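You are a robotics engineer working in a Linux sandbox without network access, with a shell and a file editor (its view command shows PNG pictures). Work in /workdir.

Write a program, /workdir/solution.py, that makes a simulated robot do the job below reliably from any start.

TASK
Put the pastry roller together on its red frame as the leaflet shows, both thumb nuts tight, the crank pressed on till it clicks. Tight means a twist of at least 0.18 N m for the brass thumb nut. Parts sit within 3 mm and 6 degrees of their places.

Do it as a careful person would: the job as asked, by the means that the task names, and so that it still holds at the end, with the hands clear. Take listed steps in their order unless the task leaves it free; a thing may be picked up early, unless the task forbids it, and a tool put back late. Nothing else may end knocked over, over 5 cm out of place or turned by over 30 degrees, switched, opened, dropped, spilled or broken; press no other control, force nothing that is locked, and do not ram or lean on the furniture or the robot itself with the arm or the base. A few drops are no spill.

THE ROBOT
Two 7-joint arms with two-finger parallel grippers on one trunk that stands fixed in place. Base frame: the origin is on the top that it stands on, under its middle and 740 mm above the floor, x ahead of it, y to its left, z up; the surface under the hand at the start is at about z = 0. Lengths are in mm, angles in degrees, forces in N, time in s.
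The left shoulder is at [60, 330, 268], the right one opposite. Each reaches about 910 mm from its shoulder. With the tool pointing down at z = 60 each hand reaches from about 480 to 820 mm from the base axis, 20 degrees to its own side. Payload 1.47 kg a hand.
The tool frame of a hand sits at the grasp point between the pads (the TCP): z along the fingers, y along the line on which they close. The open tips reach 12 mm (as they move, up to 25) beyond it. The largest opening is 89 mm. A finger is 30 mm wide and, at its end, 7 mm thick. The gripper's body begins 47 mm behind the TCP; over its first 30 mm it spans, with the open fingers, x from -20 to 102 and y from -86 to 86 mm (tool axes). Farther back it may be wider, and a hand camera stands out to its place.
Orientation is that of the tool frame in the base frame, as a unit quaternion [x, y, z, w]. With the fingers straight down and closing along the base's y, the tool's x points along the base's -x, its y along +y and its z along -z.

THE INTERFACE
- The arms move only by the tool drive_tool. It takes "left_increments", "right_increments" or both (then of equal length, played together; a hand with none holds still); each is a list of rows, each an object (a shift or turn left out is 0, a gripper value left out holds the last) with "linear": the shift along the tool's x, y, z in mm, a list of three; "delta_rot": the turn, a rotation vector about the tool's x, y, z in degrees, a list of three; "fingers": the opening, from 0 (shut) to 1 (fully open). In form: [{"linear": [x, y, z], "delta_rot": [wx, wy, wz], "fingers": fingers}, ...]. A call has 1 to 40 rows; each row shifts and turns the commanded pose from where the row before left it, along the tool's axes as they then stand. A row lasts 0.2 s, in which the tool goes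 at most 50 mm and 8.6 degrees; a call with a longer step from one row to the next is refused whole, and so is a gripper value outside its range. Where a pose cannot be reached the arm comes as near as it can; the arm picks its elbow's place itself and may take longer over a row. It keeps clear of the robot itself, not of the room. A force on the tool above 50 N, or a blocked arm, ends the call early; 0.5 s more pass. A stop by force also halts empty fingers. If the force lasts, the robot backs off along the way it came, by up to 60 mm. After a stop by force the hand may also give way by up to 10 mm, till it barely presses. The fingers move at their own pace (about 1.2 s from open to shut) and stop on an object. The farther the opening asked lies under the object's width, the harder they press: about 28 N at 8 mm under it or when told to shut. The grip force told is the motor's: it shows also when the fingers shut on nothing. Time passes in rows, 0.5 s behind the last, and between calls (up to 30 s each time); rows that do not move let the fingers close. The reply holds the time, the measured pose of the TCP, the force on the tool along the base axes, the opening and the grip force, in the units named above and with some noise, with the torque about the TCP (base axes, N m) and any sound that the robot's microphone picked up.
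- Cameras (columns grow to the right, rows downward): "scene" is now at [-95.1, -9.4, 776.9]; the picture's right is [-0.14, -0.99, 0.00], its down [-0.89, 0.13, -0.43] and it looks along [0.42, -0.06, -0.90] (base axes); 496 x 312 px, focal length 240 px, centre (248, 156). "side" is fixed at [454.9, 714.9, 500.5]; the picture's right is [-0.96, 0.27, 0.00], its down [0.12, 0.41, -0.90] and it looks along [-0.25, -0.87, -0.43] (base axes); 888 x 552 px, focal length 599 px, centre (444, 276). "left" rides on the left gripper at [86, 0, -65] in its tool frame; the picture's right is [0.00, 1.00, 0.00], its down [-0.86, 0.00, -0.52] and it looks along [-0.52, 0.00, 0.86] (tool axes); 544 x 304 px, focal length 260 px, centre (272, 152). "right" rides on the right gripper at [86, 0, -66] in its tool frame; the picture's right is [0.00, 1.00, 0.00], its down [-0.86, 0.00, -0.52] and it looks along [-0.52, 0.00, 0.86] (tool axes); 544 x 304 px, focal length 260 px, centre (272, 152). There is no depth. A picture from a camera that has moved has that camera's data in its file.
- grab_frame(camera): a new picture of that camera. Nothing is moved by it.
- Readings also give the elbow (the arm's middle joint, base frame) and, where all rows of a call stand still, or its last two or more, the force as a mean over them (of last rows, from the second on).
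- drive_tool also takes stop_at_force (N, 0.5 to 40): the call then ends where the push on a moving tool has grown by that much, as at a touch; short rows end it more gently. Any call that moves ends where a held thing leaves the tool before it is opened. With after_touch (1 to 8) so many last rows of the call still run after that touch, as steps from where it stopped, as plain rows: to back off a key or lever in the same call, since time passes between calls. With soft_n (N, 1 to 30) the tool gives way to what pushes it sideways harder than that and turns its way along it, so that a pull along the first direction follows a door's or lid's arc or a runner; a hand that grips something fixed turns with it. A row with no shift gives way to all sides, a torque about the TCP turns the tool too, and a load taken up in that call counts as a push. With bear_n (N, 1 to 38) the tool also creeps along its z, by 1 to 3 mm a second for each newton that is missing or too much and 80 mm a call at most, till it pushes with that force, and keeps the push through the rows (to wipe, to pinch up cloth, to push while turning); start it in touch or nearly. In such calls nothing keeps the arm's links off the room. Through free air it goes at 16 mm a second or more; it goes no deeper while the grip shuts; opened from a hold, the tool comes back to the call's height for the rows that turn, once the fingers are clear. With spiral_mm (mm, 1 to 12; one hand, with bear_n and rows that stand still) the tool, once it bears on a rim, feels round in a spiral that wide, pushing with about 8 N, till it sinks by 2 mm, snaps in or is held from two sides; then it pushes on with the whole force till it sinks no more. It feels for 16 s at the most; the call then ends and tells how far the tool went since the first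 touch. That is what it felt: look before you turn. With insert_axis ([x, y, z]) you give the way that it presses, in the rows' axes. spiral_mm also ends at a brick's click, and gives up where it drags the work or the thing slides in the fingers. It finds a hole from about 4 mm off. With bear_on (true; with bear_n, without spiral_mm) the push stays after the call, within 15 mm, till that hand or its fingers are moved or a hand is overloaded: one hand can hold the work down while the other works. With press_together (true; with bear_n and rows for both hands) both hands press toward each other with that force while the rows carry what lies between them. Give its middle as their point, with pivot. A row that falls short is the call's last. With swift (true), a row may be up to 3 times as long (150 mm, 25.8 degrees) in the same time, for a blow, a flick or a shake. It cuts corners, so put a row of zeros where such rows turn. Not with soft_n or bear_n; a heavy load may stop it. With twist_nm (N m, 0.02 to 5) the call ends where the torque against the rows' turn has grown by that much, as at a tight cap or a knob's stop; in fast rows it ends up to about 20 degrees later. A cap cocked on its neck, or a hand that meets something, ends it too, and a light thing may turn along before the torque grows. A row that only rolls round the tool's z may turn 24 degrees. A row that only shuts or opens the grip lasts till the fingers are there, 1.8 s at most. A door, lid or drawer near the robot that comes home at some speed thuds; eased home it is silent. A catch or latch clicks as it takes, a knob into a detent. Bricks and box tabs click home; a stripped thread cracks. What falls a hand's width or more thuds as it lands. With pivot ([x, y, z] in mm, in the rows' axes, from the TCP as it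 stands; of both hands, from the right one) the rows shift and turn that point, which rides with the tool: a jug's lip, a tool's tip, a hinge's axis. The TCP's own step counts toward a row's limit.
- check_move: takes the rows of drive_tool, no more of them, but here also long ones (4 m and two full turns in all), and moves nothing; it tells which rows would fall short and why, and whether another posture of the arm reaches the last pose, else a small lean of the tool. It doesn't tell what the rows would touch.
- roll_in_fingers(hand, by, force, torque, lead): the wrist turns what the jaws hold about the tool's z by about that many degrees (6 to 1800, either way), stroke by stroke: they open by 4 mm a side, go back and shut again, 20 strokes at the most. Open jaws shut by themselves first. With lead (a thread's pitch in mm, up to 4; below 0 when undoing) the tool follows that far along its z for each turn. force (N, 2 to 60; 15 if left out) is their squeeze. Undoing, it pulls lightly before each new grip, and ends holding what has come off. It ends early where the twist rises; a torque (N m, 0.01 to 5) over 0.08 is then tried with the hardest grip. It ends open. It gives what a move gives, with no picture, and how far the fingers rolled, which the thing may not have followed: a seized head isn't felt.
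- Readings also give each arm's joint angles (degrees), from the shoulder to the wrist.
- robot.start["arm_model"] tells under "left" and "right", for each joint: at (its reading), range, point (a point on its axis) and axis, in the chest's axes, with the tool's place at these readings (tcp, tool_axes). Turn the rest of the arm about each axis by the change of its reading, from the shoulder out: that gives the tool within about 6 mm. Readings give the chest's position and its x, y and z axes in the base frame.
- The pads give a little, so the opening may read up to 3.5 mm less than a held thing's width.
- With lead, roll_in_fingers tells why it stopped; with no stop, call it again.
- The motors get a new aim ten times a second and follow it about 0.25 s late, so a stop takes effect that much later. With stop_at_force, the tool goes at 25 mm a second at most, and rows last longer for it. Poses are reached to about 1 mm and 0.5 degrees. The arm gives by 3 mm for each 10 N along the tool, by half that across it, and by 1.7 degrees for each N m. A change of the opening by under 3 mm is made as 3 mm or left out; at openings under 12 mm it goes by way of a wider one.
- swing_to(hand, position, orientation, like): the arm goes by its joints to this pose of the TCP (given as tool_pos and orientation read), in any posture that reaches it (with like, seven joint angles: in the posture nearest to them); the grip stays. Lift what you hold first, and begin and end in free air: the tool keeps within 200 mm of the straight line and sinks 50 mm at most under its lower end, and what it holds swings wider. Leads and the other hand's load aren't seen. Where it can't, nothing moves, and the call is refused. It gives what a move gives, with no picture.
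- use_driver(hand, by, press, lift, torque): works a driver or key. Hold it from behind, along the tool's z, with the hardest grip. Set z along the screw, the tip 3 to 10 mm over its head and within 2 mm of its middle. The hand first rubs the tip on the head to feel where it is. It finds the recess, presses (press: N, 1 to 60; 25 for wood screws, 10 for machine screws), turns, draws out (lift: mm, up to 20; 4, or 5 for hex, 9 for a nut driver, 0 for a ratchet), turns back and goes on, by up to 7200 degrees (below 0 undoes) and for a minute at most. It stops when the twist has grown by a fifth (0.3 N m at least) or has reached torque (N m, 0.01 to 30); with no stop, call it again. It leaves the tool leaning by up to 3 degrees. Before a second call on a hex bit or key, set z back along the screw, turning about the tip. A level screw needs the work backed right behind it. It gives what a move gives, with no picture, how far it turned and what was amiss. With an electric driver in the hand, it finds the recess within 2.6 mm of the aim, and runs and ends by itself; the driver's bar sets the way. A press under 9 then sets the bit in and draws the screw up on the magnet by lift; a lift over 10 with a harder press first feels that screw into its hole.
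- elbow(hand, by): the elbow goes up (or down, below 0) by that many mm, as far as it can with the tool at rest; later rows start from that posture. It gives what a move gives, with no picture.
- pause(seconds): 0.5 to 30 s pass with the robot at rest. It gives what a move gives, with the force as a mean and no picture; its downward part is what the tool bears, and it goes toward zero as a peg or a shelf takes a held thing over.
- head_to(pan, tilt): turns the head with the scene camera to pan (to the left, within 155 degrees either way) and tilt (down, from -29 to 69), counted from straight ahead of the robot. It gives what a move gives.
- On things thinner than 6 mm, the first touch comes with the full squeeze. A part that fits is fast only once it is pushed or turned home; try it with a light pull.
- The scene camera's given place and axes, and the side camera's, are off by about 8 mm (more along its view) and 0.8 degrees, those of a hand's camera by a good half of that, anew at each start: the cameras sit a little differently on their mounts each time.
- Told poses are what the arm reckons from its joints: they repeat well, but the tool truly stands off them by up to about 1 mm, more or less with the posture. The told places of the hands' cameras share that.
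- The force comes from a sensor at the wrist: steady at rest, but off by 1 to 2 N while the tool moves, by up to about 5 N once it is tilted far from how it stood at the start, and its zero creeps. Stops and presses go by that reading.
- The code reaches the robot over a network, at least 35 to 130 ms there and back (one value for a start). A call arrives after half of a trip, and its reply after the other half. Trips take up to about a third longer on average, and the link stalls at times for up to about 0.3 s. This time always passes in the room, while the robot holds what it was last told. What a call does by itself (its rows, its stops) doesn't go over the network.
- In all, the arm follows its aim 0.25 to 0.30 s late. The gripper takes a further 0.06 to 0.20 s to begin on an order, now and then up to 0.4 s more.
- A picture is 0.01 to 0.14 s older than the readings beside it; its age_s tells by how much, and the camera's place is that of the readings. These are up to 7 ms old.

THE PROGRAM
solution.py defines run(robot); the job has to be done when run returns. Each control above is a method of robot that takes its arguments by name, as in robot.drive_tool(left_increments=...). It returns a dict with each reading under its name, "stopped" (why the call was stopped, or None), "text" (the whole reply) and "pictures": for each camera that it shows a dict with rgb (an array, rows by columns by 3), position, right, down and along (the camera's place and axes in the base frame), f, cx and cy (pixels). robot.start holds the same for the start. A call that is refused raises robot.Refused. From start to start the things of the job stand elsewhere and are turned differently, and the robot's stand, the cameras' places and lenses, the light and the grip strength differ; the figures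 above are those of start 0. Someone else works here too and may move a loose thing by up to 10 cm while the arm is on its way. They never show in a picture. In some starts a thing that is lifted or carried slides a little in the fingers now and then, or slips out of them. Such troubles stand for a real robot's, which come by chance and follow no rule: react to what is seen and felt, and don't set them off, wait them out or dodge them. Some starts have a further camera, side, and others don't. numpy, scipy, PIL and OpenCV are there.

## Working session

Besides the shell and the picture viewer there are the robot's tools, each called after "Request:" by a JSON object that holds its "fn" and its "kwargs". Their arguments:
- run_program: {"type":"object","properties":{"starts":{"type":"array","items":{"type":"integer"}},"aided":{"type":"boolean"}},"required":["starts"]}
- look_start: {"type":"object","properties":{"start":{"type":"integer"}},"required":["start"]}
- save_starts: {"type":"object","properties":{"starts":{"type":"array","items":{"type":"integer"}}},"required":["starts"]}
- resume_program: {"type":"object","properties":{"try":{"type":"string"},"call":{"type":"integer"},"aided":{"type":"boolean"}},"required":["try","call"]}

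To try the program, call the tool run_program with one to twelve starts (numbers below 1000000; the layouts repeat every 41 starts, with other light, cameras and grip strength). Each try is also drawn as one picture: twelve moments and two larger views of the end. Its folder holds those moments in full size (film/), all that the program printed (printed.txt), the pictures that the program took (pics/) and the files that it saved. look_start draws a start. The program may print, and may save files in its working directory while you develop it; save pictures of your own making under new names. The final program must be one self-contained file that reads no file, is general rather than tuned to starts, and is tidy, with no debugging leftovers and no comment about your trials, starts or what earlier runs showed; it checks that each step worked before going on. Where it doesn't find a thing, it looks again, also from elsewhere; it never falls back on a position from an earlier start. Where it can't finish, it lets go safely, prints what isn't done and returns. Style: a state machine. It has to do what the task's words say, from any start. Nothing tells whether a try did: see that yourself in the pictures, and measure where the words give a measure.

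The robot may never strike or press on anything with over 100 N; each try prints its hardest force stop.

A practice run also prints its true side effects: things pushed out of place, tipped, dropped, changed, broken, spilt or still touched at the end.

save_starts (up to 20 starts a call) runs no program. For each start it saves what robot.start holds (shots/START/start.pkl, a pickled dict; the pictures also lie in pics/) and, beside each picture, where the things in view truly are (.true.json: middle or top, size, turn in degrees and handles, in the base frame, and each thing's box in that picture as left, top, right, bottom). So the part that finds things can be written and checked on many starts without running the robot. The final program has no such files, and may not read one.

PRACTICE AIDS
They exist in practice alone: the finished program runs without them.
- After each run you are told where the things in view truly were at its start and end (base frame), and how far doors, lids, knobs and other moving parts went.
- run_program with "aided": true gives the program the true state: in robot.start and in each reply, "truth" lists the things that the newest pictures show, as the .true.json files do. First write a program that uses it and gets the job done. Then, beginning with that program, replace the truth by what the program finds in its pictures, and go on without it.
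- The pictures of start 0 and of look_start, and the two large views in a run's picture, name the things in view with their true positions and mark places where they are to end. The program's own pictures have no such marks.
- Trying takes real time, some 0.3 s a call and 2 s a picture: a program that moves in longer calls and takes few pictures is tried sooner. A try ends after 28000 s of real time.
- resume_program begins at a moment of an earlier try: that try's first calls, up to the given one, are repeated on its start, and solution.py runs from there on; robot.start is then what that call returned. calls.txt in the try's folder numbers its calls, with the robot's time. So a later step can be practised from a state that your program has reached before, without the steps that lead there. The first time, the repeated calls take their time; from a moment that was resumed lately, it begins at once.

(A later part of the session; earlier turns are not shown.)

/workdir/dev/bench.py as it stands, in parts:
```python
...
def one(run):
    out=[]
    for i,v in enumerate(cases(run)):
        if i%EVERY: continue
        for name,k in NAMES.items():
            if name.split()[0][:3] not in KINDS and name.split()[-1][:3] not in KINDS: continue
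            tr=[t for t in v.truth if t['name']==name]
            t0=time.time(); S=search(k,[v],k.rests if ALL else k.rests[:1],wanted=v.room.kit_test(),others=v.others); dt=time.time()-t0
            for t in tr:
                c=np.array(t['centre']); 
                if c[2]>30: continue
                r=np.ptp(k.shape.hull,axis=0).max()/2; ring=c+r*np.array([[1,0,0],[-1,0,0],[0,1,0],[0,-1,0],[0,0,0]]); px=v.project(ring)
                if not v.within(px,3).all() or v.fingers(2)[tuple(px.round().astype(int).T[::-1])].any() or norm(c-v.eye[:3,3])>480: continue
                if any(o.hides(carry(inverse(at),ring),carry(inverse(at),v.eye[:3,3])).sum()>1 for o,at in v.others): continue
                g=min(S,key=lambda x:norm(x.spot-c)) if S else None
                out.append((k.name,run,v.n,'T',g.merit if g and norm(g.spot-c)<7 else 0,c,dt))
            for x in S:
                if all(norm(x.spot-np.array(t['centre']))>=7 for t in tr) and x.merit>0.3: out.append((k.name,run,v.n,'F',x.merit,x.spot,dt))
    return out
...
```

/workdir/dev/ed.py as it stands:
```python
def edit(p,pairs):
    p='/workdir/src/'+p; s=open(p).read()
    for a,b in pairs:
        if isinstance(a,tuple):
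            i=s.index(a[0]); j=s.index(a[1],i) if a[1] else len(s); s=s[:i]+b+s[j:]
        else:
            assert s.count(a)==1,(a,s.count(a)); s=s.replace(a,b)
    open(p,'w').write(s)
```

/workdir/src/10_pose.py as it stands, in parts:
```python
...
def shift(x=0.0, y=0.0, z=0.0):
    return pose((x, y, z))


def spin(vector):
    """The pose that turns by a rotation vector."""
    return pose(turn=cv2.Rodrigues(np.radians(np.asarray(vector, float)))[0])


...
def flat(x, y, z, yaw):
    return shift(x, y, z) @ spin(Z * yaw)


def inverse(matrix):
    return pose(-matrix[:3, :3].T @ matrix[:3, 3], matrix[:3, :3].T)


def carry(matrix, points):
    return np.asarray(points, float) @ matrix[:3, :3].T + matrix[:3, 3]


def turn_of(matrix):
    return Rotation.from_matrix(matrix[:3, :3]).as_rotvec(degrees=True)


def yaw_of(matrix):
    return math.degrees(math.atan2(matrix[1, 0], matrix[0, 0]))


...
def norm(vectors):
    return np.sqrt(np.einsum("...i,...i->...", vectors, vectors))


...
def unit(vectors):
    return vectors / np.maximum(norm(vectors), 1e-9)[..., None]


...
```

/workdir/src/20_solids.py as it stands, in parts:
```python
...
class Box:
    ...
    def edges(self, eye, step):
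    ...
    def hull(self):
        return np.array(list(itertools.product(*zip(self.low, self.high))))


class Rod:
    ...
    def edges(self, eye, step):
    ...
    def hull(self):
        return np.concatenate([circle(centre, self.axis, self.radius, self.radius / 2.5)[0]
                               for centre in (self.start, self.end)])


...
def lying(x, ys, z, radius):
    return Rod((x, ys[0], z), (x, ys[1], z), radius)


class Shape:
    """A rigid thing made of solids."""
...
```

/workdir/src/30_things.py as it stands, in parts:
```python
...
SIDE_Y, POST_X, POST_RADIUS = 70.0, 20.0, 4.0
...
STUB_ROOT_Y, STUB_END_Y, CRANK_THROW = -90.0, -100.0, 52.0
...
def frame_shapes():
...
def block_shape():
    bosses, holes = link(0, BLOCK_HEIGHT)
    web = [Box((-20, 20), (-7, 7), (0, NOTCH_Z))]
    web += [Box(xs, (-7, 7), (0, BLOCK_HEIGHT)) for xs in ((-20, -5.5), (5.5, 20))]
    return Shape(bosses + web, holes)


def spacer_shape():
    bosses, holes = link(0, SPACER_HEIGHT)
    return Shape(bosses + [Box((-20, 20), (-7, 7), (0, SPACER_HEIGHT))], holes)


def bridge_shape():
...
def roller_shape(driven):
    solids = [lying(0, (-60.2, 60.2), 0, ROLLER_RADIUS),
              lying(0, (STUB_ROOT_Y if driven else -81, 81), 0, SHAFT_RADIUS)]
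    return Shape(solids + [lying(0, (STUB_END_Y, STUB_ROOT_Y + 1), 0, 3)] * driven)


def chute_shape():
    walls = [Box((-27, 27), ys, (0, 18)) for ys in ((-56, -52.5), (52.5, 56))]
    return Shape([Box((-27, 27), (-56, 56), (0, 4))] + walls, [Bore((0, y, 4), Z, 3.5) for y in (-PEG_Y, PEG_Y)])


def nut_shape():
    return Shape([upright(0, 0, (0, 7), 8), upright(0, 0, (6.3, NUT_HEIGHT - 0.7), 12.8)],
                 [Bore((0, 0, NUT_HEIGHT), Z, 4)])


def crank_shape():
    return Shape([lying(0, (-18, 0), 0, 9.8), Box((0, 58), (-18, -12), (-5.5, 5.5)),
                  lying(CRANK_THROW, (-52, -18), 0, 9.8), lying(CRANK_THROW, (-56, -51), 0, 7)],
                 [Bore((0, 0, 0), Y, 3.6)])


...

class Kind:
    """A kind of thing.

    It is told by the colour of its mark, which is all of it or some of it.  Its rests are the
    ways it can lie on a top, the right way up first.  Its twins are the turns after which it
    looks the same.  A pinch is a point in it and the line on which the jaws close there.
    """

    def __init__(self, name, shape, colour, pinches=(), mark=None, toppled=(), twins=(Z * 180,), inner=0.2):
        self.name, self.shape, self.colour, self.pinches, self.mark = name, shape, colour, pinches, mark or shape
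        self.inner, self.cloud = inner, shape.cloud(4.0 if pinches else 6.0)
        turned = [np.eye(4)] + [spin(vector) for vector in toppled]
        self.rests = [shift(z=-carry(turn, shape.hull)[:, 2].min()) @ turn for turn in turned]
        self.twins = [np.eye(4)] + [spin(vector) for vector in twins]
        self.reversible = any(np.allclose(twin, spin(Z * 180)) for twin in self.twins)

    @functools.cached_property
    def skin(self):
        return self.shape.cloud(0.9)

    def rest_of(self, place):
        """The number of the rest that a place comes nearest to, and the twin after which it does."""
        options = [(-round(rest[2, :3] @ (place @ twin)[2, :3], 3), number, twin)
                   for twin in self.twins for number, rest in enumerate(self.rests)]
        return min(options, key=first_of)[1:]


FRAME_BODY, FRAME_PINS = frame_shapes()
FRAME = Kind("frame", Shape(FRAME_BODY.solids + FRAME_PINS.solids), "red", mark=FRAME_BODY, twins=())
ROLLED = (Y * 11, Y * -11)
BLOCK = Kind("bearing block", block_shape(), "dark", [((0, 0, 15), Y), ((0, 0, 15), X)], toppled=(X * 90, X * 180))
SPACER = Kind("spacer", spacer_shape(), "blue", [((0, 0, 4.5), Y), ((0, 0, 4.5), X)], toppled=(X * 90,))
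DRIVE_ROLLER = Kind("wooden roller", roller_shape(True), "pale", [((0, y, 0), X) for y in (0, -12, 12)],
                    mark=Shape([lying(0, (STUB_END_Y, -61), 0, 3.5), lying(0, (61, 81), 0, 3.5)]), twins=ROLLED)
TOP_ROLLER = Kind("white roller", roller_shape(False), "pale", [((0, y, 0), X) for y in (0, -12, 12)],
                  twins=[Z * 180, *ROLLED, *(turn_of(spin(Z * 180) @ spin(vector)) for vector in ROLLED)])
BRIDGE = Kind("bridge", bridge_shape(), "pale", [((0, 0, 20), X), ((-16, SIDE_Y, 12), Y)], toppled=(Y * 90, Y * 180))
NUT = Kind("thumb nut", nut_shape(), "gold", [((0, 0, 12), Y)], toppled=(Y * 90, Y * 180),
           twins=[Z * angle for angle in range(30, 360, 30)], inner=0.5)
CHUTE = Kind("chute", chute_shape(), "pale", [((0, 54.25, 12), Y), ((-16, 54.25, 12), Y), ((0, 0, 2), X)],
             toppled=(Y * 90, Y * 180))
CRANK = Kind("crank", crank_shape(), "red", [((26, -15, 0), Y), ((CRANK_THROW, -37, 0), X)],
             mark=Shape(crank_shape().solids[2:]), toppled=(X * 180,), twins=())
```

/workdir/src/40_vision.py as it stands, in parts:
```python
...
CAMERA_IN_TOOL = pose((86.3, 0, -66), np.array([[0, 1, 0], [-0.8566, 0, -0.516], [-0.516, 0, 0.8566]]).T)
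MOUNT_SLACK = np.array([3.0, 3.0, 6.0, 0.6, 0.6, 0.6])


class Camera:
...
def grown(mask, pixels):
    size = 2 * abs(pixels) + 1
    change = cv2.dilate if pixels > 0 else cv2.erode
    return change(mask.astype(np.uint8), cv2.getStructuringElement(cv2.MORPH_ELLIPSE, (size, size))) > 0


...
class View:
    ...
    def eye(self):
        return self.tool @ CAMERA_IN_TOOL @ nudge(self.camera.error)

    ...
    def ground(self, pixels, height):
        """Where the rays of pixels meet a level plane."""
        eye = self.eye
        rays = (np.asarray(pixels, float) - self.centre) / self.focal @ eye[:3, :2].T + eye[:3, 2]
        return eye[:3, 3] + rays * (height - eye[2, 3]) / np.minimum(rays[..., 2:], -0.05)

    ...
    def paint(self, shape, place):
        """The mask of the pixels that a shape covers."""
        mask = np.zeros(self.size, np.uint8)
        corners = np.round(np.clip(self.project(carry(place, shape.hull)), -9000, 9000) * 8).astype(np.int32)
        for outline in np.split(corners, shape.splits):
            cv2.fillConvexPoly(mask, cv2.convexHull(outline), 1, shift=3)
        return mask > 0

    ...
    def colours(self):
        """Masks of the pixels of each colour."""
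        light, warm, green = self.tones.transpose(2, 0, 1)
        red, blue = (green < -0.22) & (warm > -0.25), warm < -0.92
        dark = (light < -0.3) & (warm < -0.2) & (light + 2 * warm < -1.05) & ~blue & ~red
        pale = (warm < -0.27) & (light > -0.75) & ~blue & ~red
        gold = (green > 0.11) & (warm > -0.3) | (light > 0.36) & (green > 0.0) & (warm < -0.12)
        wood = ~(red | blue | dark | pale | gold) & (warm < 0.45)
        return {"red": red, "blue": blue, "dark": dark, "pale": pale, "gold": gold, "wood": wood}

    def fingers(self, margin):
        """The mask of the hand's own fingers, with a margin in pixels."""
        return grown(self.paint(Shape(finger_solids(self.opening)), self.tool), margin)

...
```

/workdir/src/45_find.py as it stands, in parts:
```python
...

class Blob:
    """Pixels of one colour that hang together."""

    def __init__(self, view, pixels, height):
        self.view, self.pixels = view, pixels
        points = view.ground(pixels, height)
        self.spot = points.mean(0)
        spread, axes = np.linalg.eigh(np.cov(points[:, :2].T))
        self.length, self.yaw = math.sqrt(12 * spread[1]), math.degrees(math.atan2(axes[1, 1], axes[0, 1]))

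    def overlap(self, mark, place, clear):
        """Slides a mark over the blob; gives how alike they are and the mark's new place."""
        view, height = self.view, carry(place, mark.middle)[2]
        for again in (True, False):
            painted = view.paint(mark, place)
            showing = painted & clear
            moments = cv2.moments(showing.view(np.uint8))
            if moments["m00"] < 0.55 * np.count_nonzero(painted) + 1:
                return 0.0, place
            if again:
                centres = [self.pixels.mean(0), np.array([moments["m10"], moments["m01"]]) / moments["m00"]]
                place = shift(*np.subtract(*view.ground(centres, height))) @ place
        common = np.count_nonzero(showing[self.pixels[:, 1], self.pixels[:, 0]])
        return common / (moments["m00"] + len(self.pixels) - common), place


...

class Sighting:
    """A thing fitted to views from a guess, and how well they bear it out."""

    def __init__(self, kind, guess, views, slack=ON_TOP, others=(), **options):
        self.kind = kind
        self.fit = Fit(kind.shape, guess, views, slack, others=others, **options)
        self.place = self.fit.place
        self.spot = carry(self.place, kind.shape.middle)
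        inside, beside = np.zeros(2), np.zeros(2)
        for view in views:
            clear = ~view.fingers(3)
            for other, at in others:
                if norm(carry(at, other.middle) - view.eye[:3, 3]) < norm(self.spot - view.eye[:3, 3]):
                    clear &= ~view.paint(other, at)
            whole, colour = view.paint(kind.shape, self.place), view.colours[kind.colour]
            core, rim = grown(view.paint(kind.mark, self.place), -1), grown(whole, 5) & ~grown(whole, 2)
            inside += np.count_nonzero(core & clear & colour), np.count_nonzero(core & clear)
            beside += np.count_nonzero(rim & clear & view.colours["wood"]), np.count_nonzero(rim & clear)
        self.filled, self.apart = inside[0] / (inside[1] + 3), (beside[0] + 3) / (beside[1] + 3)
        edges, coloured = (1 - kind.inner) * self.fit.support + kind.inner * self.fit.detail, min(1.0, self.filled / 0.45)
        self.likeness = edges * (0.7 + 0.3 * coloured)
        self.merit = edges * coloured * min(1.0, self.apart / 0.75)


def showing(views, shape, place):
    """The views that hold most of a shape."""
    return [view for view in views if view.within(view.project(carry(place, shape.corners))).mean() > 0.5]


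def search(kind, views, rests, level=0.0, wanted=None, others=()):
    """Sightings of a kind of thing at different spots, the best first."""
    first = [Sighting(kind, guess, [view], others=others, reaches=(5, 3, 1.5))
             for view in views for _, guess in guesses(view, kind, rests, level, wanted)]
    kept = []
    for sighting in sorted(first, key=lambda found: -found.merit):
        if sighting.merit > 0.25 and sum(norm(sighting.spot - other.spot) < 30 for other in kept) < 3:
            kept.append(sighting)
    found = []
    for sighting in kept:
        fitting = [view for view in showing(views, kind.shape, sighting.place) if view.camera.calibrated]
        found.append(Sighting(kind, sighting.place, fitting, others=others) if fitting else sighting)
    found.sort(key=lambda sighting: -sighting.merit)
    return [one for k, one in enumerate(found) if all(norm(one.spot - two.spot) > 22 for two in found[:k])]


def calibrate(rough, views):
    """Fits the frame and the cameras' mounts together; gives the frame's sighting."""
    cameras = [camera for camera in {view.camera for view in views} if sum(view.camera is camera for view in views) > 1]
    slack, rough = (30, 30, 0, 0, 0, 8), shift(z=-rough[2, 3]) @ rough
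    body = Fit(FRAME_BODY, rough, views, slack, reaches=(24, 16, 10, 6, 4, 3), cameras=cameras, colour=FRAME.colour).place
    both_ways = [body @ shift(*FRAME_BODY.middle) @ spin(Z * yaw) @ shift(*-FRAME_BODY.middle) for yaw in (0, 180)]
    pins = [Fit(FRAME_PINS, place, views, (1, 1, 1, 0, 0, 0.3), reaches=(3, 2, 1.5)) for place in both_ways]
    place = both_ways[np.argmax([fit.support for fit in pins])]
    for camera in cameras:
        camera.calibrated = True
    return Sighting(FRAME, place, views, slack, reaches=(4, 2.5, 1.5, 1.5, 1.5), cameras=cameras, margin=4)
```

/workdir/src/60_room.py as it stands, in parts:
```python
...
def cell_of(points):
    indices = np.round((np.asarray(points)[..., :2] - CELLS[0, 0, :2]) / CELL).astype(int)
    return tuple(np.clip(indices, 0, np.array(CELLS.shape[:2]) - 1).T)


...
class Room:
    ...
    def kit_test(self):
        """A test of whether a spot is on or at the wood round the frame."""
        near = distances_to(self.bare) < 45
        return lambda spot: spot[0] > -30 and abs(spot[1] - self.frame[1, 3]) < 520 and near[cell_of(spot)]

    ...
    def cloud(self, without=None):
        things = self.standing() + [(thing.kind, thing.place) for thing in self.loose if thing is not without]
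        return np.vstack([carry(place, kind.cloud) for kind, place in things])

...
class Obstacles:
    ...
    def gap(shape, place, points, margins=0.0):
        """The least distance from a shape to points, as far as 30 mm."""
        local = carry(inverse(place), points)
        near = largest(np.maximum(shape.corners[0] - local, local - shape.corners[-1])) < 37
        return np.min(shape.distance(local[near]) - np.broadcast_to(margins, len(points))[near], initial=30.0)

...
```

View /workdir/pics/a.png

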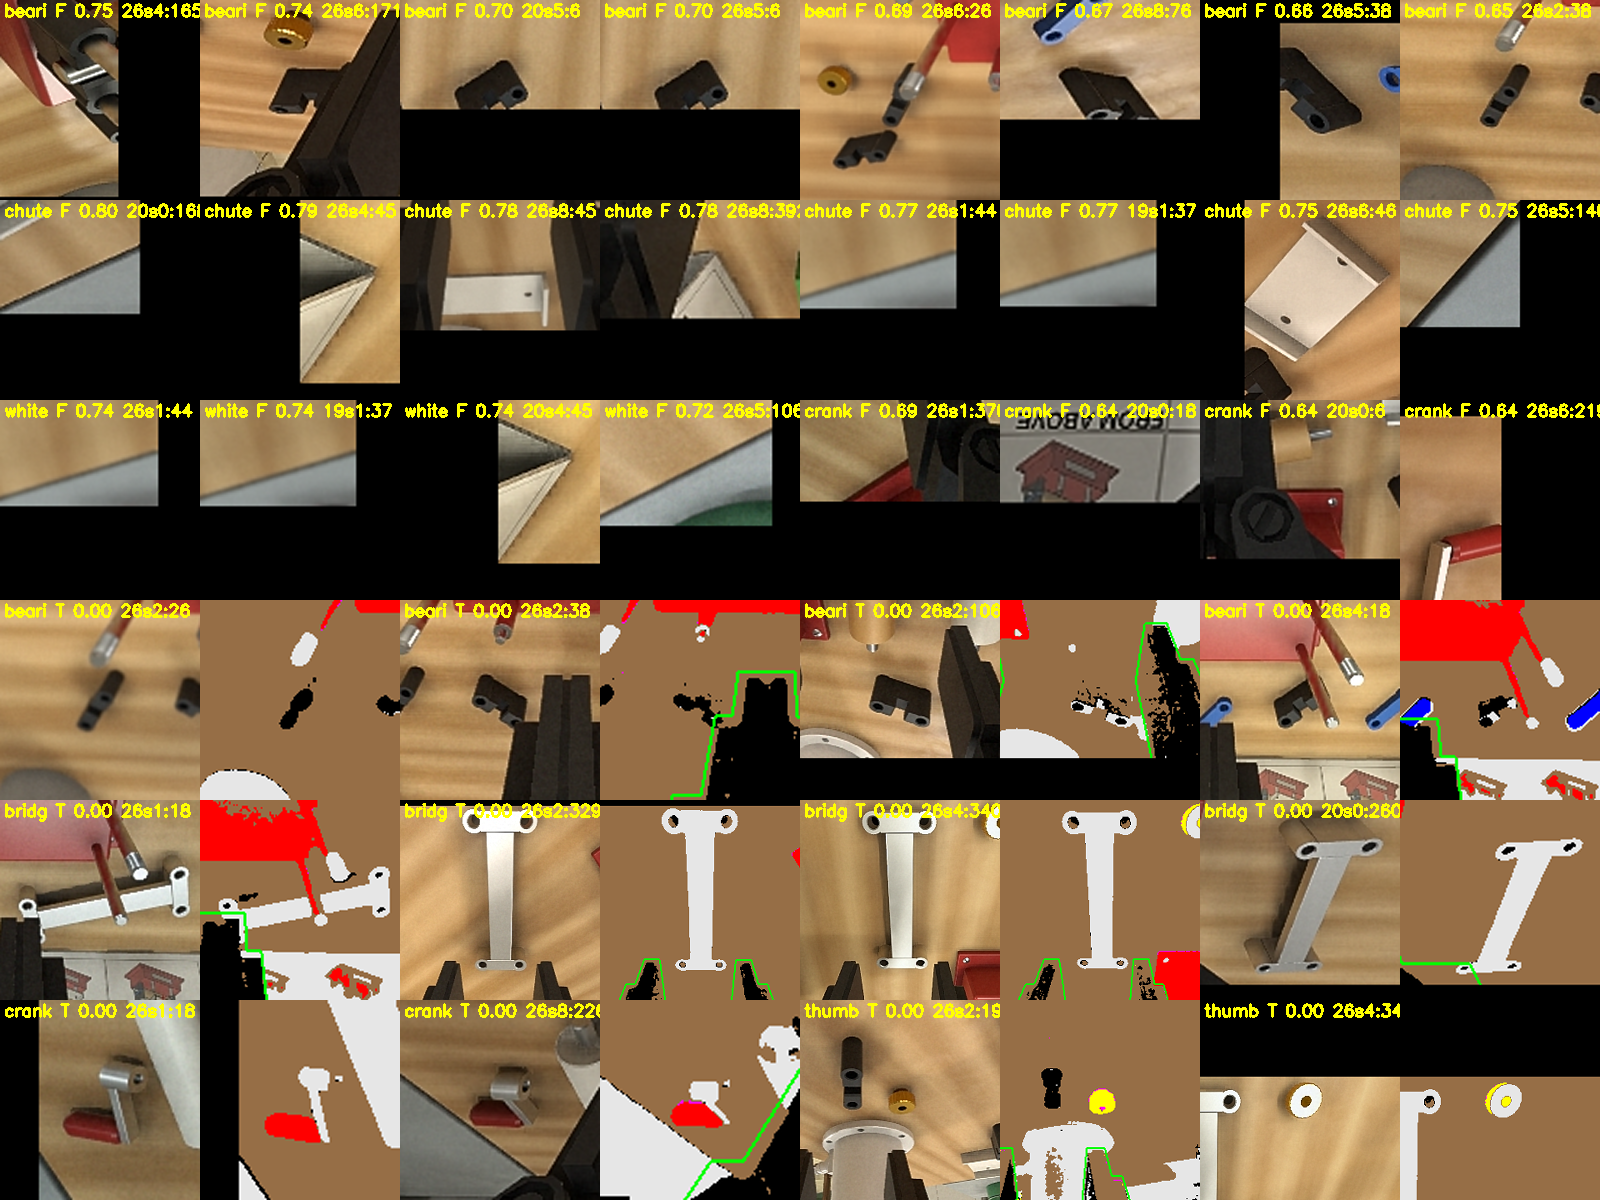

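```bash
cd /workdir; cp -r src dev/src_026; python3 - <<'E'
exec(open('dev/ed.py').read())
edit('40_vision.py',[('''    def fingers(self, margin):''','''    @functools.cached_property
    def edge_distances(self):
        """For each heading on the table, how many pixels it is to the nearest edge that runs that way."""
        smooth = cv2.GaussianBlur(self.roots, (0, 0), 0.9)
        vivid = 2 * smooth - smooth.mean(2, keepdims=True)
        slopes = np.stack([cv2.Sobel(vivid, cv2.CV_32F, *order) for order in ((1, 0), (0, 1))], 3)
        slopes = np.take_along_axis(slopes, norm(slopes).argmax(2)[..., None, None], 2)[:, :, 0]
        across, down = (100 * slopes).astype(np.int16).transpose(2, 0, 1).copy()
        rows, columns = np.nonzero(cv2.Canny(across, down, 130, 230, L2gradient=True))
        pixels, tangents = np.column_stack([columns, rows]), unit(slopes[rows, columns, ::-1] * (-1, 1))
        headings = heading_of(self.ground(pixels + tangents, 0) - self.ground(pixels, 0))
        distances = []
        for heading in range(0, 180, HEADING_STEP):
            elsewhere = np.ones(self.size, np.uint8)
            elsewhere[rows, columns] = np.abs((headings - heading + 90) % 180 - 90) > 20
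            distances.append(cv2.distanceTransform(elsewhere, cv2.DIST_L2, 3))
        return np.array(distances)

    def fingers(self, margin):'''),
('''MOUNT_SLACK = np.array([3.0, 3.0, 6.0, 0.6, 0.6, 0.6])
''','''MOUNT_SLACK = np.array([3.0, 3.0, 6.0, 0.6, 0.6, 0.6])
HEADING_STEP = 15
'''),
('''dark = (light < -0.3) & (warm < -0.2) & (light + 2 * warm < -1.05) & ~blue & ~red''','''dark = ((light < -0.3) & (warm < -0.2) & (light + 2 * warm < -1.05) | (light + warm < -0.95)) & ~blue & ~red'''),
])
edit('10_pose.py',[('''def yaw_of(matrix):
    return math.degrees(math.atan2(matrix[1, 0], matrix[0, 0]))
''','''def heading_of(vectors):
    return np.degrees(np.arctan2(vectors[..., 1], vectors[..., 0]))


def yaw_of(matrix):  #dev
    return heading_of(matrix[:3, 0])  #dev
''')])
edit('45_find.py',[(('class Blob:','class Sighting:'),'''class Stencil:
    """A thing in one of its rests as seen from above, for a quick search through a picture.

    It has points on the level edges, with their headings, and points on the mark.  They are
    counted from an anchor in the mark.
    """

    def __init__(self, kind, rest):
        anchor = carry(rest, kind.mark.solids[0].hull().mean(0))
        self.kind, self.height, self.place = kind, anchor[2], shift(*-anchor) @ rest
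        self.pitch = np.ptp(kind.shape.hull, axis=0).max() ** 0.75 / 8
        points, tangents, _, shows = kind.shape.edges(carry(inverse(self.place), 2000 * Z), 2.0)
        points, tangents = carry(self.place, points), tangents @ rest[:3, :3].T
        level = np.flatnonzero(shows & (np.abs(tangents[:, 2]) < 0.6))[::1 + shows.sum() // 80]
        self.points, self.headings = points[level], heading_of(tangents[level])
        marks = kind.mark.cloud(4.0)
        self.marks = carry(self.place, marks[np.random.default_rng(0).choice(len(marks), 24)])

    def spots(self, view, coloured, level, wanted):
        """Where the anchor may be, judging by the colour."""
        points = view.ground(np.argwhere(coloured)[:, ::-1], level + self.height)
        cells = np.round(points[norm(points - view.eye[:3, 3]) < 600] / self.pitch) @ (1, 1j, 0)
        spots = np.outer(np.unique(cells), (1, -1j, 0)).real * self.pitch + (level + self.height) * Z
        return spots[wanted(spots)]

    def guesses(self, view, level, wanted):
        """Places at which the stencil suits the picture, each with a score."""
        clear = ~view.fingers(3 if view.camera.calibrated else 14)
        coloured = grown(view.colours[self.kind.colour], 1) & clear
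        spots, found = self.spots(view, grown(coloured, 1), level, wanted), []
        distances = np.pad(np.where(clear, view.edge_distances, 99), ((0, 0), (1, 1), (1, 1)), constant_values=99)
        coloured, to_eye = np.pad(coloured, 1), inverse(view.eye)
        local = carry(to_eye, spots).astype(np.float32)

        def pixels(origins, offsets):
            x, y, depth = origins.T[..., None] + (to_eye[:3, :3] @ offsets.T).astype(np.float32)[:, None]
            scale = view.focal / np.maximum(depth, 12)
            return tuple(np.clip(side * scale + centre + 1.5, 0, size + 1).astype(np.int32)
                         for side, centre, size in zip((y, x), view.centre[::-1].tolist(), view.size))

        for yaw in np.arange(0, 360, 7.5):
            filled = coloured[pixels(local, carry(spin(Z * yaw), self.marks))].mean(1)
            some = np.flatnonzero(filled > 0.4)
            ways = np.round((self.headings + yaw) / HEADING_STEP).astype(int) % len(distances)
            misses = distances[(ways, *pixels(local[some], carry(spin(Z * yaw), self.points)))]
            leeway = 1 + 0.8 * self.pitch * view.focal / local[some, 2:]
            scores = np.maximum(1 - (misses / leeway) ** 2, 0).mean(1) * np.minimum(filled[some] + 0.3, 1)
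            found += [(scores[k], flat(*spots[some[k]], yaw) @ self.place)
                      for k in np.argsort(-scores)[:12] if scores[k] > 0.3]
        return found


@functools.cache
def stencil(kind, rest):
    return Stencil(kind, kind.rests[rest])


def guesses(view, kind, rests, level, wanted):
    """The most likely places of a kind of thing in one view."""
    kept = []
    for rest in rests:
        spots = []
        for score, place in sorted(stencil(kind, rest).guesses(view, level, wanted), key=lambda guess: -guess[0]):
            spot, size = carry(place, kind.shape.middle), np.ptp(kind.shape.hull, axis=0).max()
            close = [other for at, other in spots if norm(spot - at) < 0.4 * size]
            if len(close) < 3 and len(spots) < 12 and all(kind.gap(place, other) > 0.12 * size for other in close):
                spots.append((spot, place))
        kept += [place for _, place in spots]
    return kept


'''),
('''self.merit = edges * coloured * min(1.0, self.apart / 0.75)''','''self.merit = edges * coloured * min(1.0, self.apart / 0.75)
        self.proof = self.merit * min(1.0, self.fit.seen / 0.85)'''),
(('def search(','def calibrate('),'''def search(kind, views, rests, level=0.0, wanted=lambda spots: spots[:, 0] > -100, others=()):
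    """Sightings of a kind of thing at different spots, the best first."""
    first = [Sighting(kind, guess, [view], others=others, reaches=(6, 4, 2.5, 1.5))
             for view in views for guess in guesses(view, kind, rests, level, wanted)]
    kept = []
    for sighting in sorted(first, key=lambda found: -found.proof):
        if sighting.proof > 0.3 and sum(norm(sighting.spot - other.spot) < 30 for other in kept) < 3:
            kept.append(sighting)
    found = []
    for sighting in kept:
        fitting = [view for view in showing(views, kind.shape, sighting.place) if view.camera.calibrated]
        found.append(Sighting(kind, sighting.place, fitting, others=others) if fitting else sighting)
    found.sort(key=lambda sighting: -sighting.merit)
    return [one for k, one in enumerate(found) if all(norm(one.spot - two.spot) > 22 for two in found[:k])]


''')])
edit('30_things.py',[('''    def rest_of(self, place):''','''    def gap(self, one, two):
        """How far apart two places are, where twins count as the same."""
        corners = self.shape.corners
        return min(norm(carry(one, corners) - carry(two @ twin, corners)).max() for twin in self.twins)

    def rest_of(self, place):''')])
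edit('60_room.py',[('''        return lambda spot: spot[0] > -30 and abs(spot[1] - self.frame[1, 3]) < 520 and near[cell_of(spot)]''',
'''        return lambda spots: (spots[:, 0] > -30) & (np.abs(spots[:, 1] - self.frame[1, 3]) < 520) & near[cell_of(spots)]''')])
E
sed -i 's/k.rests if ALL else k.rests\[:1\]/range(len(k.rests) if ALL else 1)/; s/g.merit if g/g.proof if g/; s/x.merit>0.3: out.append((k.name,run,v.n,.F.,x.merit/x.proof>0.3: out.append((k.name,run,v.n,"F",x.proof/' dev/bench.py
export OMP_NUM_THREADS=1 OPENBLAS_NUM_THREADS=1; time python3 dev/bench.py blo,spa,woo,whi,bri,nut,chu,cra 2 026,020,019
```

```text
bearing block 221 hit 0.97 pct [0.59 0.73 0.86 0.9  0.93] false 77 20s4:45=0.58 26s2:78=0.57 26s4:45=0.56 19s0:17=0.55 26s6:112=0.54 20s2:107=0.54 20s5:38=0.53 t 0.34
spacer 111 hit 1.00 pct [0.59 0.74 0.84 0.92 0.94] false 4 26s2:38=0.63 20s2:38=0.63 19s2:32=0.62 19s0:39=0.31 t 0.12
wooden roller 27 hit 0.48 pct [0.   0.   0.   0.   0.67] false 143 26s8:109=0.82 26s2:300=0.80 20s0:290=0.79 20s2:309=0.78 26s6:219=0.76 26s8:18=0.76 20s5:274=0.76 t 0.27
white roller 29 hit 1.00 pct [0.62 0.71 0.73 0.81 0.85] false 191 20s0:26=0.59 19s0:23=0.58 26s8:444=0.57 19s1:17=0.56 26s5:290=0.55 26s5:299=0.54 26s8:109=0.52 t 0.26
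thumb nut 138 hit 0.99 pct [0.54 0.67 0.78 0.83 0.87] false 9 26s8:76=0.56 26s2:329=0.50 26s4:165=0.46 26s5:81=0.44 26s8:392=0.40 26s7:77=0.36 26s1:401=0.36 t 0.20
chute 42 hit 0.95 pct [0.67 0.69 0.79 0.86 0.91] false 292 26s4:38=0.74 19s0:32=0.61 20s0:38=0.61 26s4:283=0.60 20s0:168=0.58 26s6:171=0.56 26s7:234=0.55 t 0.28
crank 31 hit 1.00 pct [0.56 0.66 0.71 0.76 0.86] false 30 26s4:74=0.39 20s2:107=0.39 26s5:140=0.38 20s5:207=0.36 26s5:290=0.36 26s4:283=0.36 26s5:308=0.36 t 0.28
bridge 30 hit 1.00 pct [0.75 0.8  0.83 0.85 0.9 ] false 38 26s5:81=0.44 26s6:504=0.41 26s4:251=0.41 20s0:26=0.36 20s0:260=0.36 20s0:6=0.36 20s2:38=0.36 t 0.35
real	3m21.848s
user	6m36.078s
sys	0m2.464s
```

```bash
cd /workdir; python3 dev/bshow.py wooden:F:8 block:F:8 chute:F:8 white:F:8 nut:F:5 spacer:F:1 chute:T:1
```

```text
woode F 0.82 26s8:109 [ 397. -231.   18.] ('white top roller', [406.0, -232.0, 18.0])
woode F 0.80 26s2:300 [ 368. -486.   18.] ('white top roller', [358.0, -485.0, 18.0])
woode F 0.79 20s0:290 [ 352. -295.   18.] ('white top roller', [362.0, -294.0, 18.0])
woode F 0.78 20s2:309 [ 368. -486.   18.] ('white top roller', [358.0, -485.0, 18.0])
woode F 0.76 26s6:219 [ 350. -294.   18.] ('white top roller', [358.0, -293.0, 18.0])
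woode F 0.76 20s5:274 [ 363. -336.   18.] ('white top roller', [354.0, -338.0, 18.0])
woode F 0.75 19s0:17 [ 351. -295.   18.] ('white top roller', [362.0, -294.0, 18.0])
woode F 0.74 26s1:18 [ 370. -232.   18.] ('white top roller', [380.0, -233.0, 18.0])
beari F 0.58 20s4:45 [198.  23.  15.] ('bearing block', [163.0, 43.0, 15.0])
beari F 0.57 26s2:78 [ 205. -382.   15.] ('bearing block', [205.0, -423.0, 15.0])
beari F 0.56 26s4:45 [190.  25.  15.] ('bearing block', [163.0, 43.0, 15.0])
beari F 0.55 19s0:17 [425.  60.  15.] ('bearing block', [434.0, 80.0, 15.0])
beari F 0.54 26s6:112 [ 223. -214.   15.] ('bearing block', [183.0, -203.0, 15.0])
beari F 0.54 20s2:107 [ 234. -406.   15.] ('bearing block', [205.0, -423.0, 15.0])
beari F 0.53 20s5:38 [236. 143.  15.] ('bearing block', [208.0, 153.0, 15.0])
beari F 0.53 19s2:95 [ 234. -406.   15.] ('bearing block', [205.0, -423.0, 15.0])
chute F 0.74 26s4:38 [ 412. -300.    9.] ('white top roller', [400.0, -283.0, 18.0])
chute F 0.61 19s0:32 [ 388. -311.    9.] ('white top roller', [362.0, -294.0, 18.0])
chute F 0.61 20s0:38 [ 374. -312.    9.] ('white top roller', [362.0, -294.0, 18.0])
chute F 0.60 26s4:283 [ 256. -320.    9.] ('feed chute', [228.0, -330.0, 9.0])
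chute F 0.58 20s0:168 [ 159. -263.    9.] ('feed chute', [161.0, -287.0, 9.0])
chute F 0.56 26s6:171 [ 330. -344.    9.] ('roller crank', [319.0, -392.0, 10.0])
chute F 0.55 26s7:234 [ 115. -164.    9.] ('feed chute', [119.0, -170.0, 9.0])
chute F 0.53 20s4:38 [ 438. -298.    9.] ('white top roller', [400.0, -283.0, 18.0])
white F 0.59 20s0:26 [317. 127.  18.] ('roller bridge', [314.0, 134.0, 12.0])
white F 0.58 19s0:23 [317. 127.  18.] ('roller bridge', [314.0, 134.0, 12.0])
white F 0.57 26s8:444 [559. 213.  18.] ('pastry roller leaflet', [604.0, -8.0, 133.0])
white F 0.56 19s1:17 [433.  77.  17.] ('roller bridge', [439.0, 80.0, 12.0])
white F 0.55 26s5:290 [475. 152.  18.] ('roller bridge', [484.0, 151.0, 12.0])
white F 0.52 26s8:109 [ 417. -234.   18.] ('white top roller', [406.0, -232.0, 18.0])
white F 0.52 26s4:26 [127. 194.  18.] ('roller bridge', [141.0, 193.0, 12.0])
white F 0.51 19s2:17 [400. -77.  18.] ('roller bridge', [406.0, -71.0, 12.0])
thumb F 0.56 26s8:76 [452. 519.   9.] ('yellow stamp button', [450.0, 518.0, 10.0])
thumb F 0.50 26s2:329 [451. 255.   9.] ('green stamp shell', [440.0, 170.0, 17.0])
thumb F 0.46 26s4:165 [453. 452.   9.] ('green stamp shell', [440.0, 370.0, 17.0])
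thumb F 0.44 26s5:81 [449. 418.   9.] ('green stamp shell', [440.0, 320.0, 17.0])
thumb F 0.40 26s8:392 [373. 441.   9.] ('brass thumb nut', [179.0, 238.0, 9.0])
space F 0.63 26s2:38 [ 302. -119.    4.] ('roller spacer', [294.0, -84.0, 5.0])
```

View /workdir/pics/a.png

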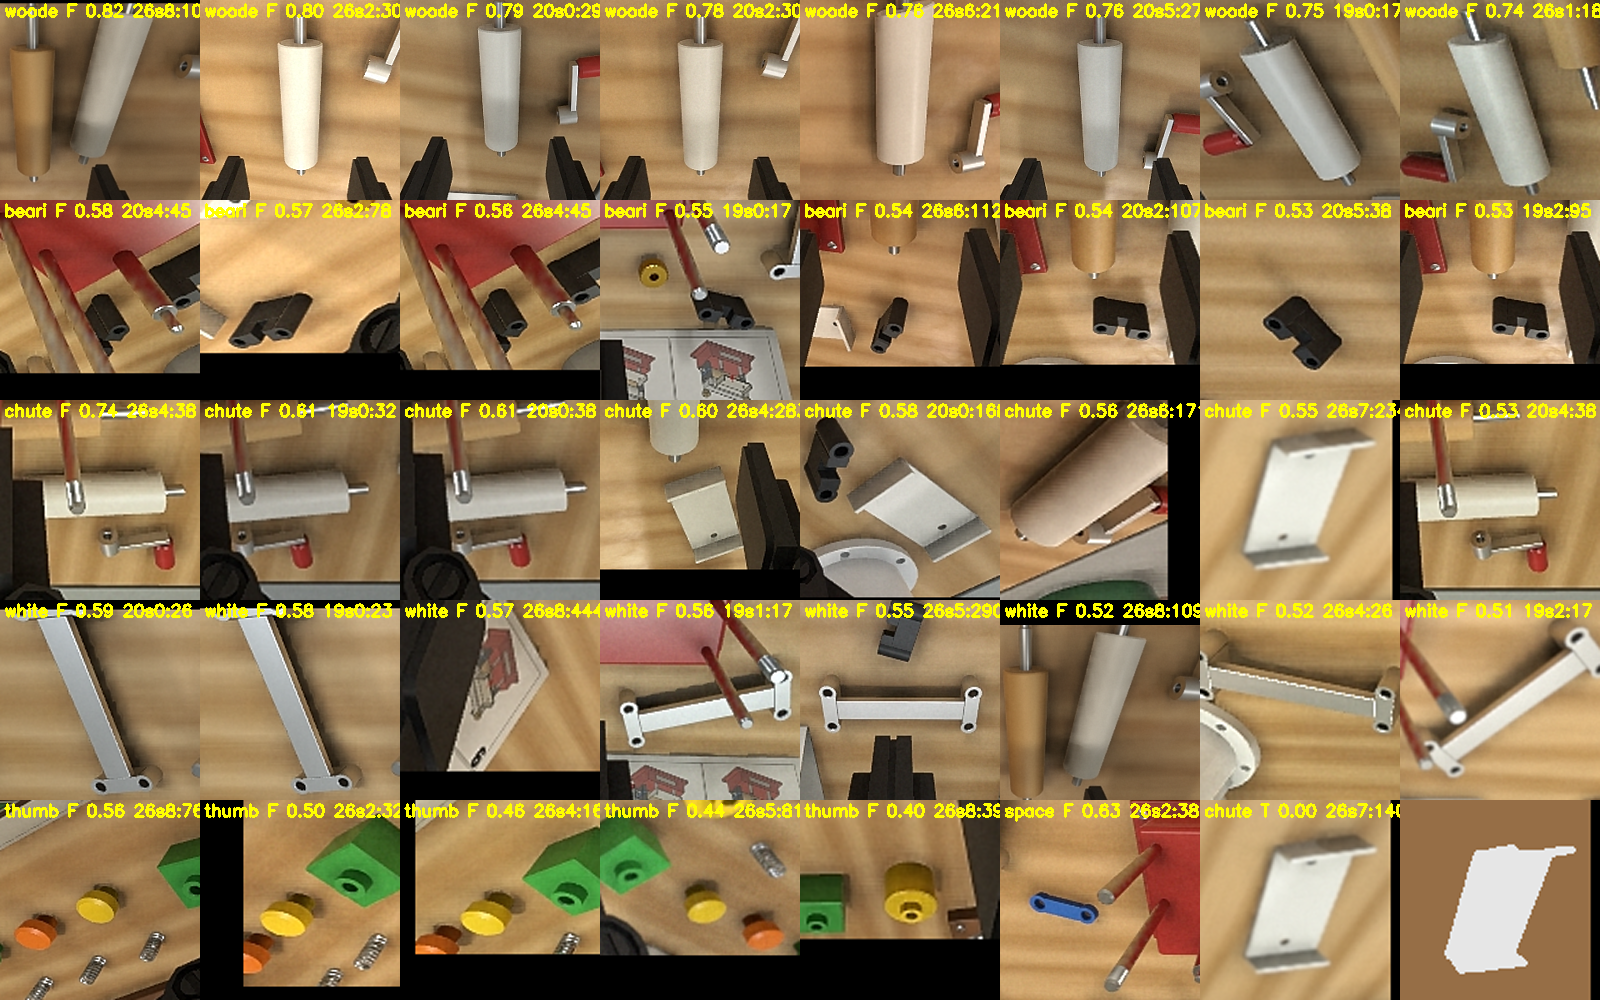

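```bash
cd /workdir; python3 - <<'E'
exec(open('dev/ed.py').read())
edit('30_things.py',[(('class Kind:','        self.inner, self.cloud'),'''class Kind:
    """A kind of thing.

    It is told by its colours, each of which names a piece of it or (None) all of it.  Its rests
    are the ways it can lie on a top, the right way up first.  Its twins are the turns after which
    it looks the same.  A pinch is a point in it and the line on which the jaws close there.
    """

    def __init__(self, name, shape, colours, pinches=(), toppled=(), twins=(Z * 180,), inner=0.2):
        self.name, self.shape, self.pinches = name, shape, pinches
        self.marks = {colour: piece or shape for colour, piece in colours.items()}
        self.size = np.ptp(shape.hull, axis=0).max()
'''),
('''        self.reversible = any(np.allclose(twin, spin(Z * 180)) for twin in self.twins)
''',''),
(('FRAME_BODY, FRAME_PINS =',None),'''FRAME_BODY, FRAME_PINS = frame_shapes()
SHAFT_ENDS = Shape([lying(0, (STUB_END_Y, -61), 0, 3.5), lying(0, (61, 81), 0, 3.5)])
BARREL = Shape(roller_shape(True).solids[:1])
ROLLED = (Y * 11, Y * -11)
ROUND_BARREL = [((0, y, 0), X) for y in (0, -12, 12)]
ACROSS_AND_ALONG = (Y, X)

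FRAME = Kind("frame", Shape(FRAME_BODY.solids + FRAME_PINS.solids), {"red": FRAME_BODY}, twins=())
BLOCK = Kind("bearing block", block_shape(), {"dark": None}, [((0, 0, 15), axis) for axis in ACROSS_AND_ALONG],
             toppled=(X * 90, X * 180))
SPACER = Kind("spacer", spacer_shape(), {"blue": None}, [((0, 0, 4.5), axis) for axis in ACROSS_AND_ALONG],
              toppled=(X * 90,))
DRIVE_ROLLER = Kind("wooden roller", roller_shape(True), {"pale": SHAFT_ENDS, "wood": BARREL}, ROUND_BARREL,
                    twins=ROLLED)
TOP_ROLLER = Kind("white roller", roller_shape(False), {"pale": None}, ROUND_BARREL,
                  twins=[Z * 180, *ROLLED, *(turn_of(spin(Z * 180) @ spin(vector)) for vector in ROLLED)])
BRIDGE = Kind("bridge", bridge_shape(), {"pale": None}, [((0, 0, 20), X), ((-16, SIDE_Y, 12), Y)],
              toppled=(Y * 90, Y * 180))
NUT = Kind("thumb nut", nut_shape(), {"gold": None}, [((0, 0, 12), Y)], toppled=(Y * 90, Y * 180),
           twins=[Z * angle for angle in range(30, 360, 30)], inner=0.5)
CHUTE = Kind("chute", chute_shape(), {"pale": None}, [((0, 54.25, 12), Y), ((-16, 54.25, 12), Y), ((0, 0, 2), X)],
             toppled=(Y * 90, X * 90, Y * 180))
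CRANK = Kind("crank", crank_shape(), {"red": Shape(crank_shape().solids[2:])},
             [((26, -15, 0), Y), ((CRANK_THROW, -37, 0), X)], toppled=(X * 180,), twins=())
''')])
edit('45_find.py',[(('class Stencil:','        points, tangents, _, shows = kind'),'''class Stencil:
    """A thing in one of its rests as seen from above, for a quick search through a picture.

    It has points on the level edges, with their headings, and points of each colour.  They are
    counted from an anchor, which has the first colour.
    """

    def __init__(self, kind, rest):
        self.colour, mark = next(iter(kind.marks.items()))
        anchor = carry(rest, mark.solids[0].hull().mean(0))
        self.height, self.place, self.pitch = anchor[2], shift(*-anchor) @ rest, kind.size ** 0.75 / 8
'''),
('''        marks = kind.mark.cloud(4.0)
        self.marks = carry(self.place, marks[np.random.default_rng(0).choice(len(marks), 24)])
''','''        self.marks = {colour: carry(self.place, np.random.default_rng(0).choice(mark.cloud(4.0), 24))
                      for colour, mark in kind.marks.items()}
'''),
('''        coloured = grown(view.colours[self.kind.colour], 1) & clear
        spots, found = self.spots(view, grown(coloured, 1), level, wanted), []
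''','''        spots, found = self.spots(view, grown(view.colours[self.colour], 2) & clear, level, wanted), []
'''),
('''        coloured, to_eye = np.pad(coloured, 1), inverse(view.eye)
''','''        coloured = {colour: np.pad(grown(view.colours[colour], 1) & clear, 1) for colour in self.marks}
        to_eye = inverse(view.eye)
'''),
('''            filled = coloured[pixels(local, carry(spin(Z * yaw), self.marks))].mean(1)
''','''            filled = np.min([coloured[colour][pixels(local, carry(spin(Z * yaw), points))].mean(1)
                             for colour, points in self.marks.items()], 0)
'''),
('''            spot, size = carry(place, kind.shape.middle), np.ptp(kind.shape.hull, axis=0).max()
            close = [other for at, other in spots if norm(spot - at) < 0.4 * size]
            if len(close) < 3 and len(spots) < 12 and all(kind.gap(place, other) > 0.12 * size for other in close):
''','''            spot = carry(place, kind.shape.middle)
            close = [other for at, other in spots if norm(spot - at) < 0.4 * kind.size]
            if len(close) < 3 and len(spots) < 12 and all(kind.gap(place, other) > kind.size / 8 for other in close):
'''),
(('        inside, beside = np.zeros(2)','        self.likeness'),'''        inside, beside = np.zeros((len(kind.marks), 2)), np.zeros(2)
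        for view in views:
            clear, whole = ~view.fingers(3), view.paint(kind.shape, self.place)
            for other, at in others:
                if norm(carry(at, other.middle) - view.eye[:3, 3]) < norm(self.spot - view.eye[:3, 3]):
                    clear &= ~view.paint(other, at)
            inside += [share(view.colours[colour], grown(view.paint(mark, self.place), -1) & clear)
                       for colour, mark in kind.marks.items()]
            beside += share(view.colours["wood"], grown(whole, 5) & ~grown(whole, 2) & clear)
        self.filled, self.apart = np.min(inside[:, 0] / (inside[:, 1] + 3)), (beside[0] + 3) / (beside[1] + 3)
        edges, coloured = (1 - kind.inner) * self.fit.support + kind.inner * self.fit.detail, min(1.0, self.filled / 0.45)
'''),
('class Sighting:','''def share(mask, region):
    return np.count_nonzero(mask & region), np.count_nonzero(region)


class Sighting:'''),
('''all(norm(one.spot - two.spot) > 22 for two in found[:k])]''','''not any(overlap(one, two) for two in found[:k])]'''),
('def search(','''def overlap(one, two):
    """Whether two things, each with a kind and a place, claim the same piece of the top."""
    first, second = ({*map(tuple, carry(thing.place, thing.kind.cloud)[:, :2] // 5)} for thing in (one, two))
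    return len(first & second) > 0.2 * min(len(first), len(second))


def search('''),
('colour=FRAME.colour','colour="red"'),
])
E
export OMP_NUM_THREADS=1 OPENBLAS_NUM_THREADS=1; time python3 dev/bench.py woo,blo 2 026,020,019; python3 dev/bshow.py wooden:F:8 wooden:T:8 block:F:8
```

```text
bearing block 221 hit 0.97 pct [0.59 0.73 0.86 0.9  0.93] false 24 26s6:171=0.53 26s1:441=0.46 26s5:290=0.44 26s5:299=0.44 26s6:79=0.43 26s1:441=0.43 26s6:411=0.42 t 0.34
wooden roller 27 hit 0.63 pct [0.   0.   0.   0.57 0.76] false 57 19s2:95=0.69 20s2:6=0.66 20s4:26=0.65 26s1:103=0.58 26s2:26=0.57 19s1:94=0.56 26s1:448=0.56 t 0.24
woode F 0.69 19s2:95 [ 343. -409.   17.] ('wooden drive roller', [361.0, -410.0, 18.0])
woode F 0.66 20s2:6 [ 342. -409.   18.] ('wooden drive roller', [361.0, -410.0, 18.0])
woode F 0.65 20s4:26 [ 328. -195.   18.] ('wooden drive roller', [346.0, -194.0, 18.0])
woode F 0.58 26s1:103 [ 267. -158.   18.] ('wooden drive roller', [285.0, -159.0, 18.0])
woode F 0.57 26s2:26 [ 343. -409.   18.] ('wooden drive roller', [361.0, -410.0, 18.0])
woode F 0.56 19s1:94 [ 267. -158.   18.] ('wooden drive roller', [285.0, -159.0, 18.0])
woode F 0.56 26s1:448 [326. 579.  18.] ('yellow stamp shell', [360.0, 420.0, 17.0])
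woode F 0.54 19s0:17 [ 310. -208.   18.] ('wooden drive roller', [320.0, -207.0, 18.0])
beari F 0.53 26s6:171 [166. 143.  15.] ('bearing block', [153.0, 130.0, 15.0])
beari F 0.46 26s1:441 [578. 510.  15.] ('green stamp shell', [440.0, 420.0, 17.0])
beari F 0.44 26s5:290 [398. 146.  15.] ('bearing block', [407.0, 152.0, 7.0])
beari F 0.43 26s6:79 [451. 357.  15.] ('green stamp shell', [440.0, 370.0, 17.0])
beari F 0.43 26s1:441 [451. 408.  15.] ('green stamp shell', [440.0, 420.0, 17.0])
beari F 0.42 26s6:411 [-21.  44.  15.] ('feed chute', [146.0, -99.0, 9.0])
beari F 0.38 26s7:194 [452. 360.  15.] ('green stamp shell', [440.0, 370.0, 17.0])
beari F 0.37 26s5:96 [449. 307.  15.] ('green stamp shell', [440.0, 320.0, 17.0])
real	1m2.002s
user	2m0.573s
sys	0m1.587s
```

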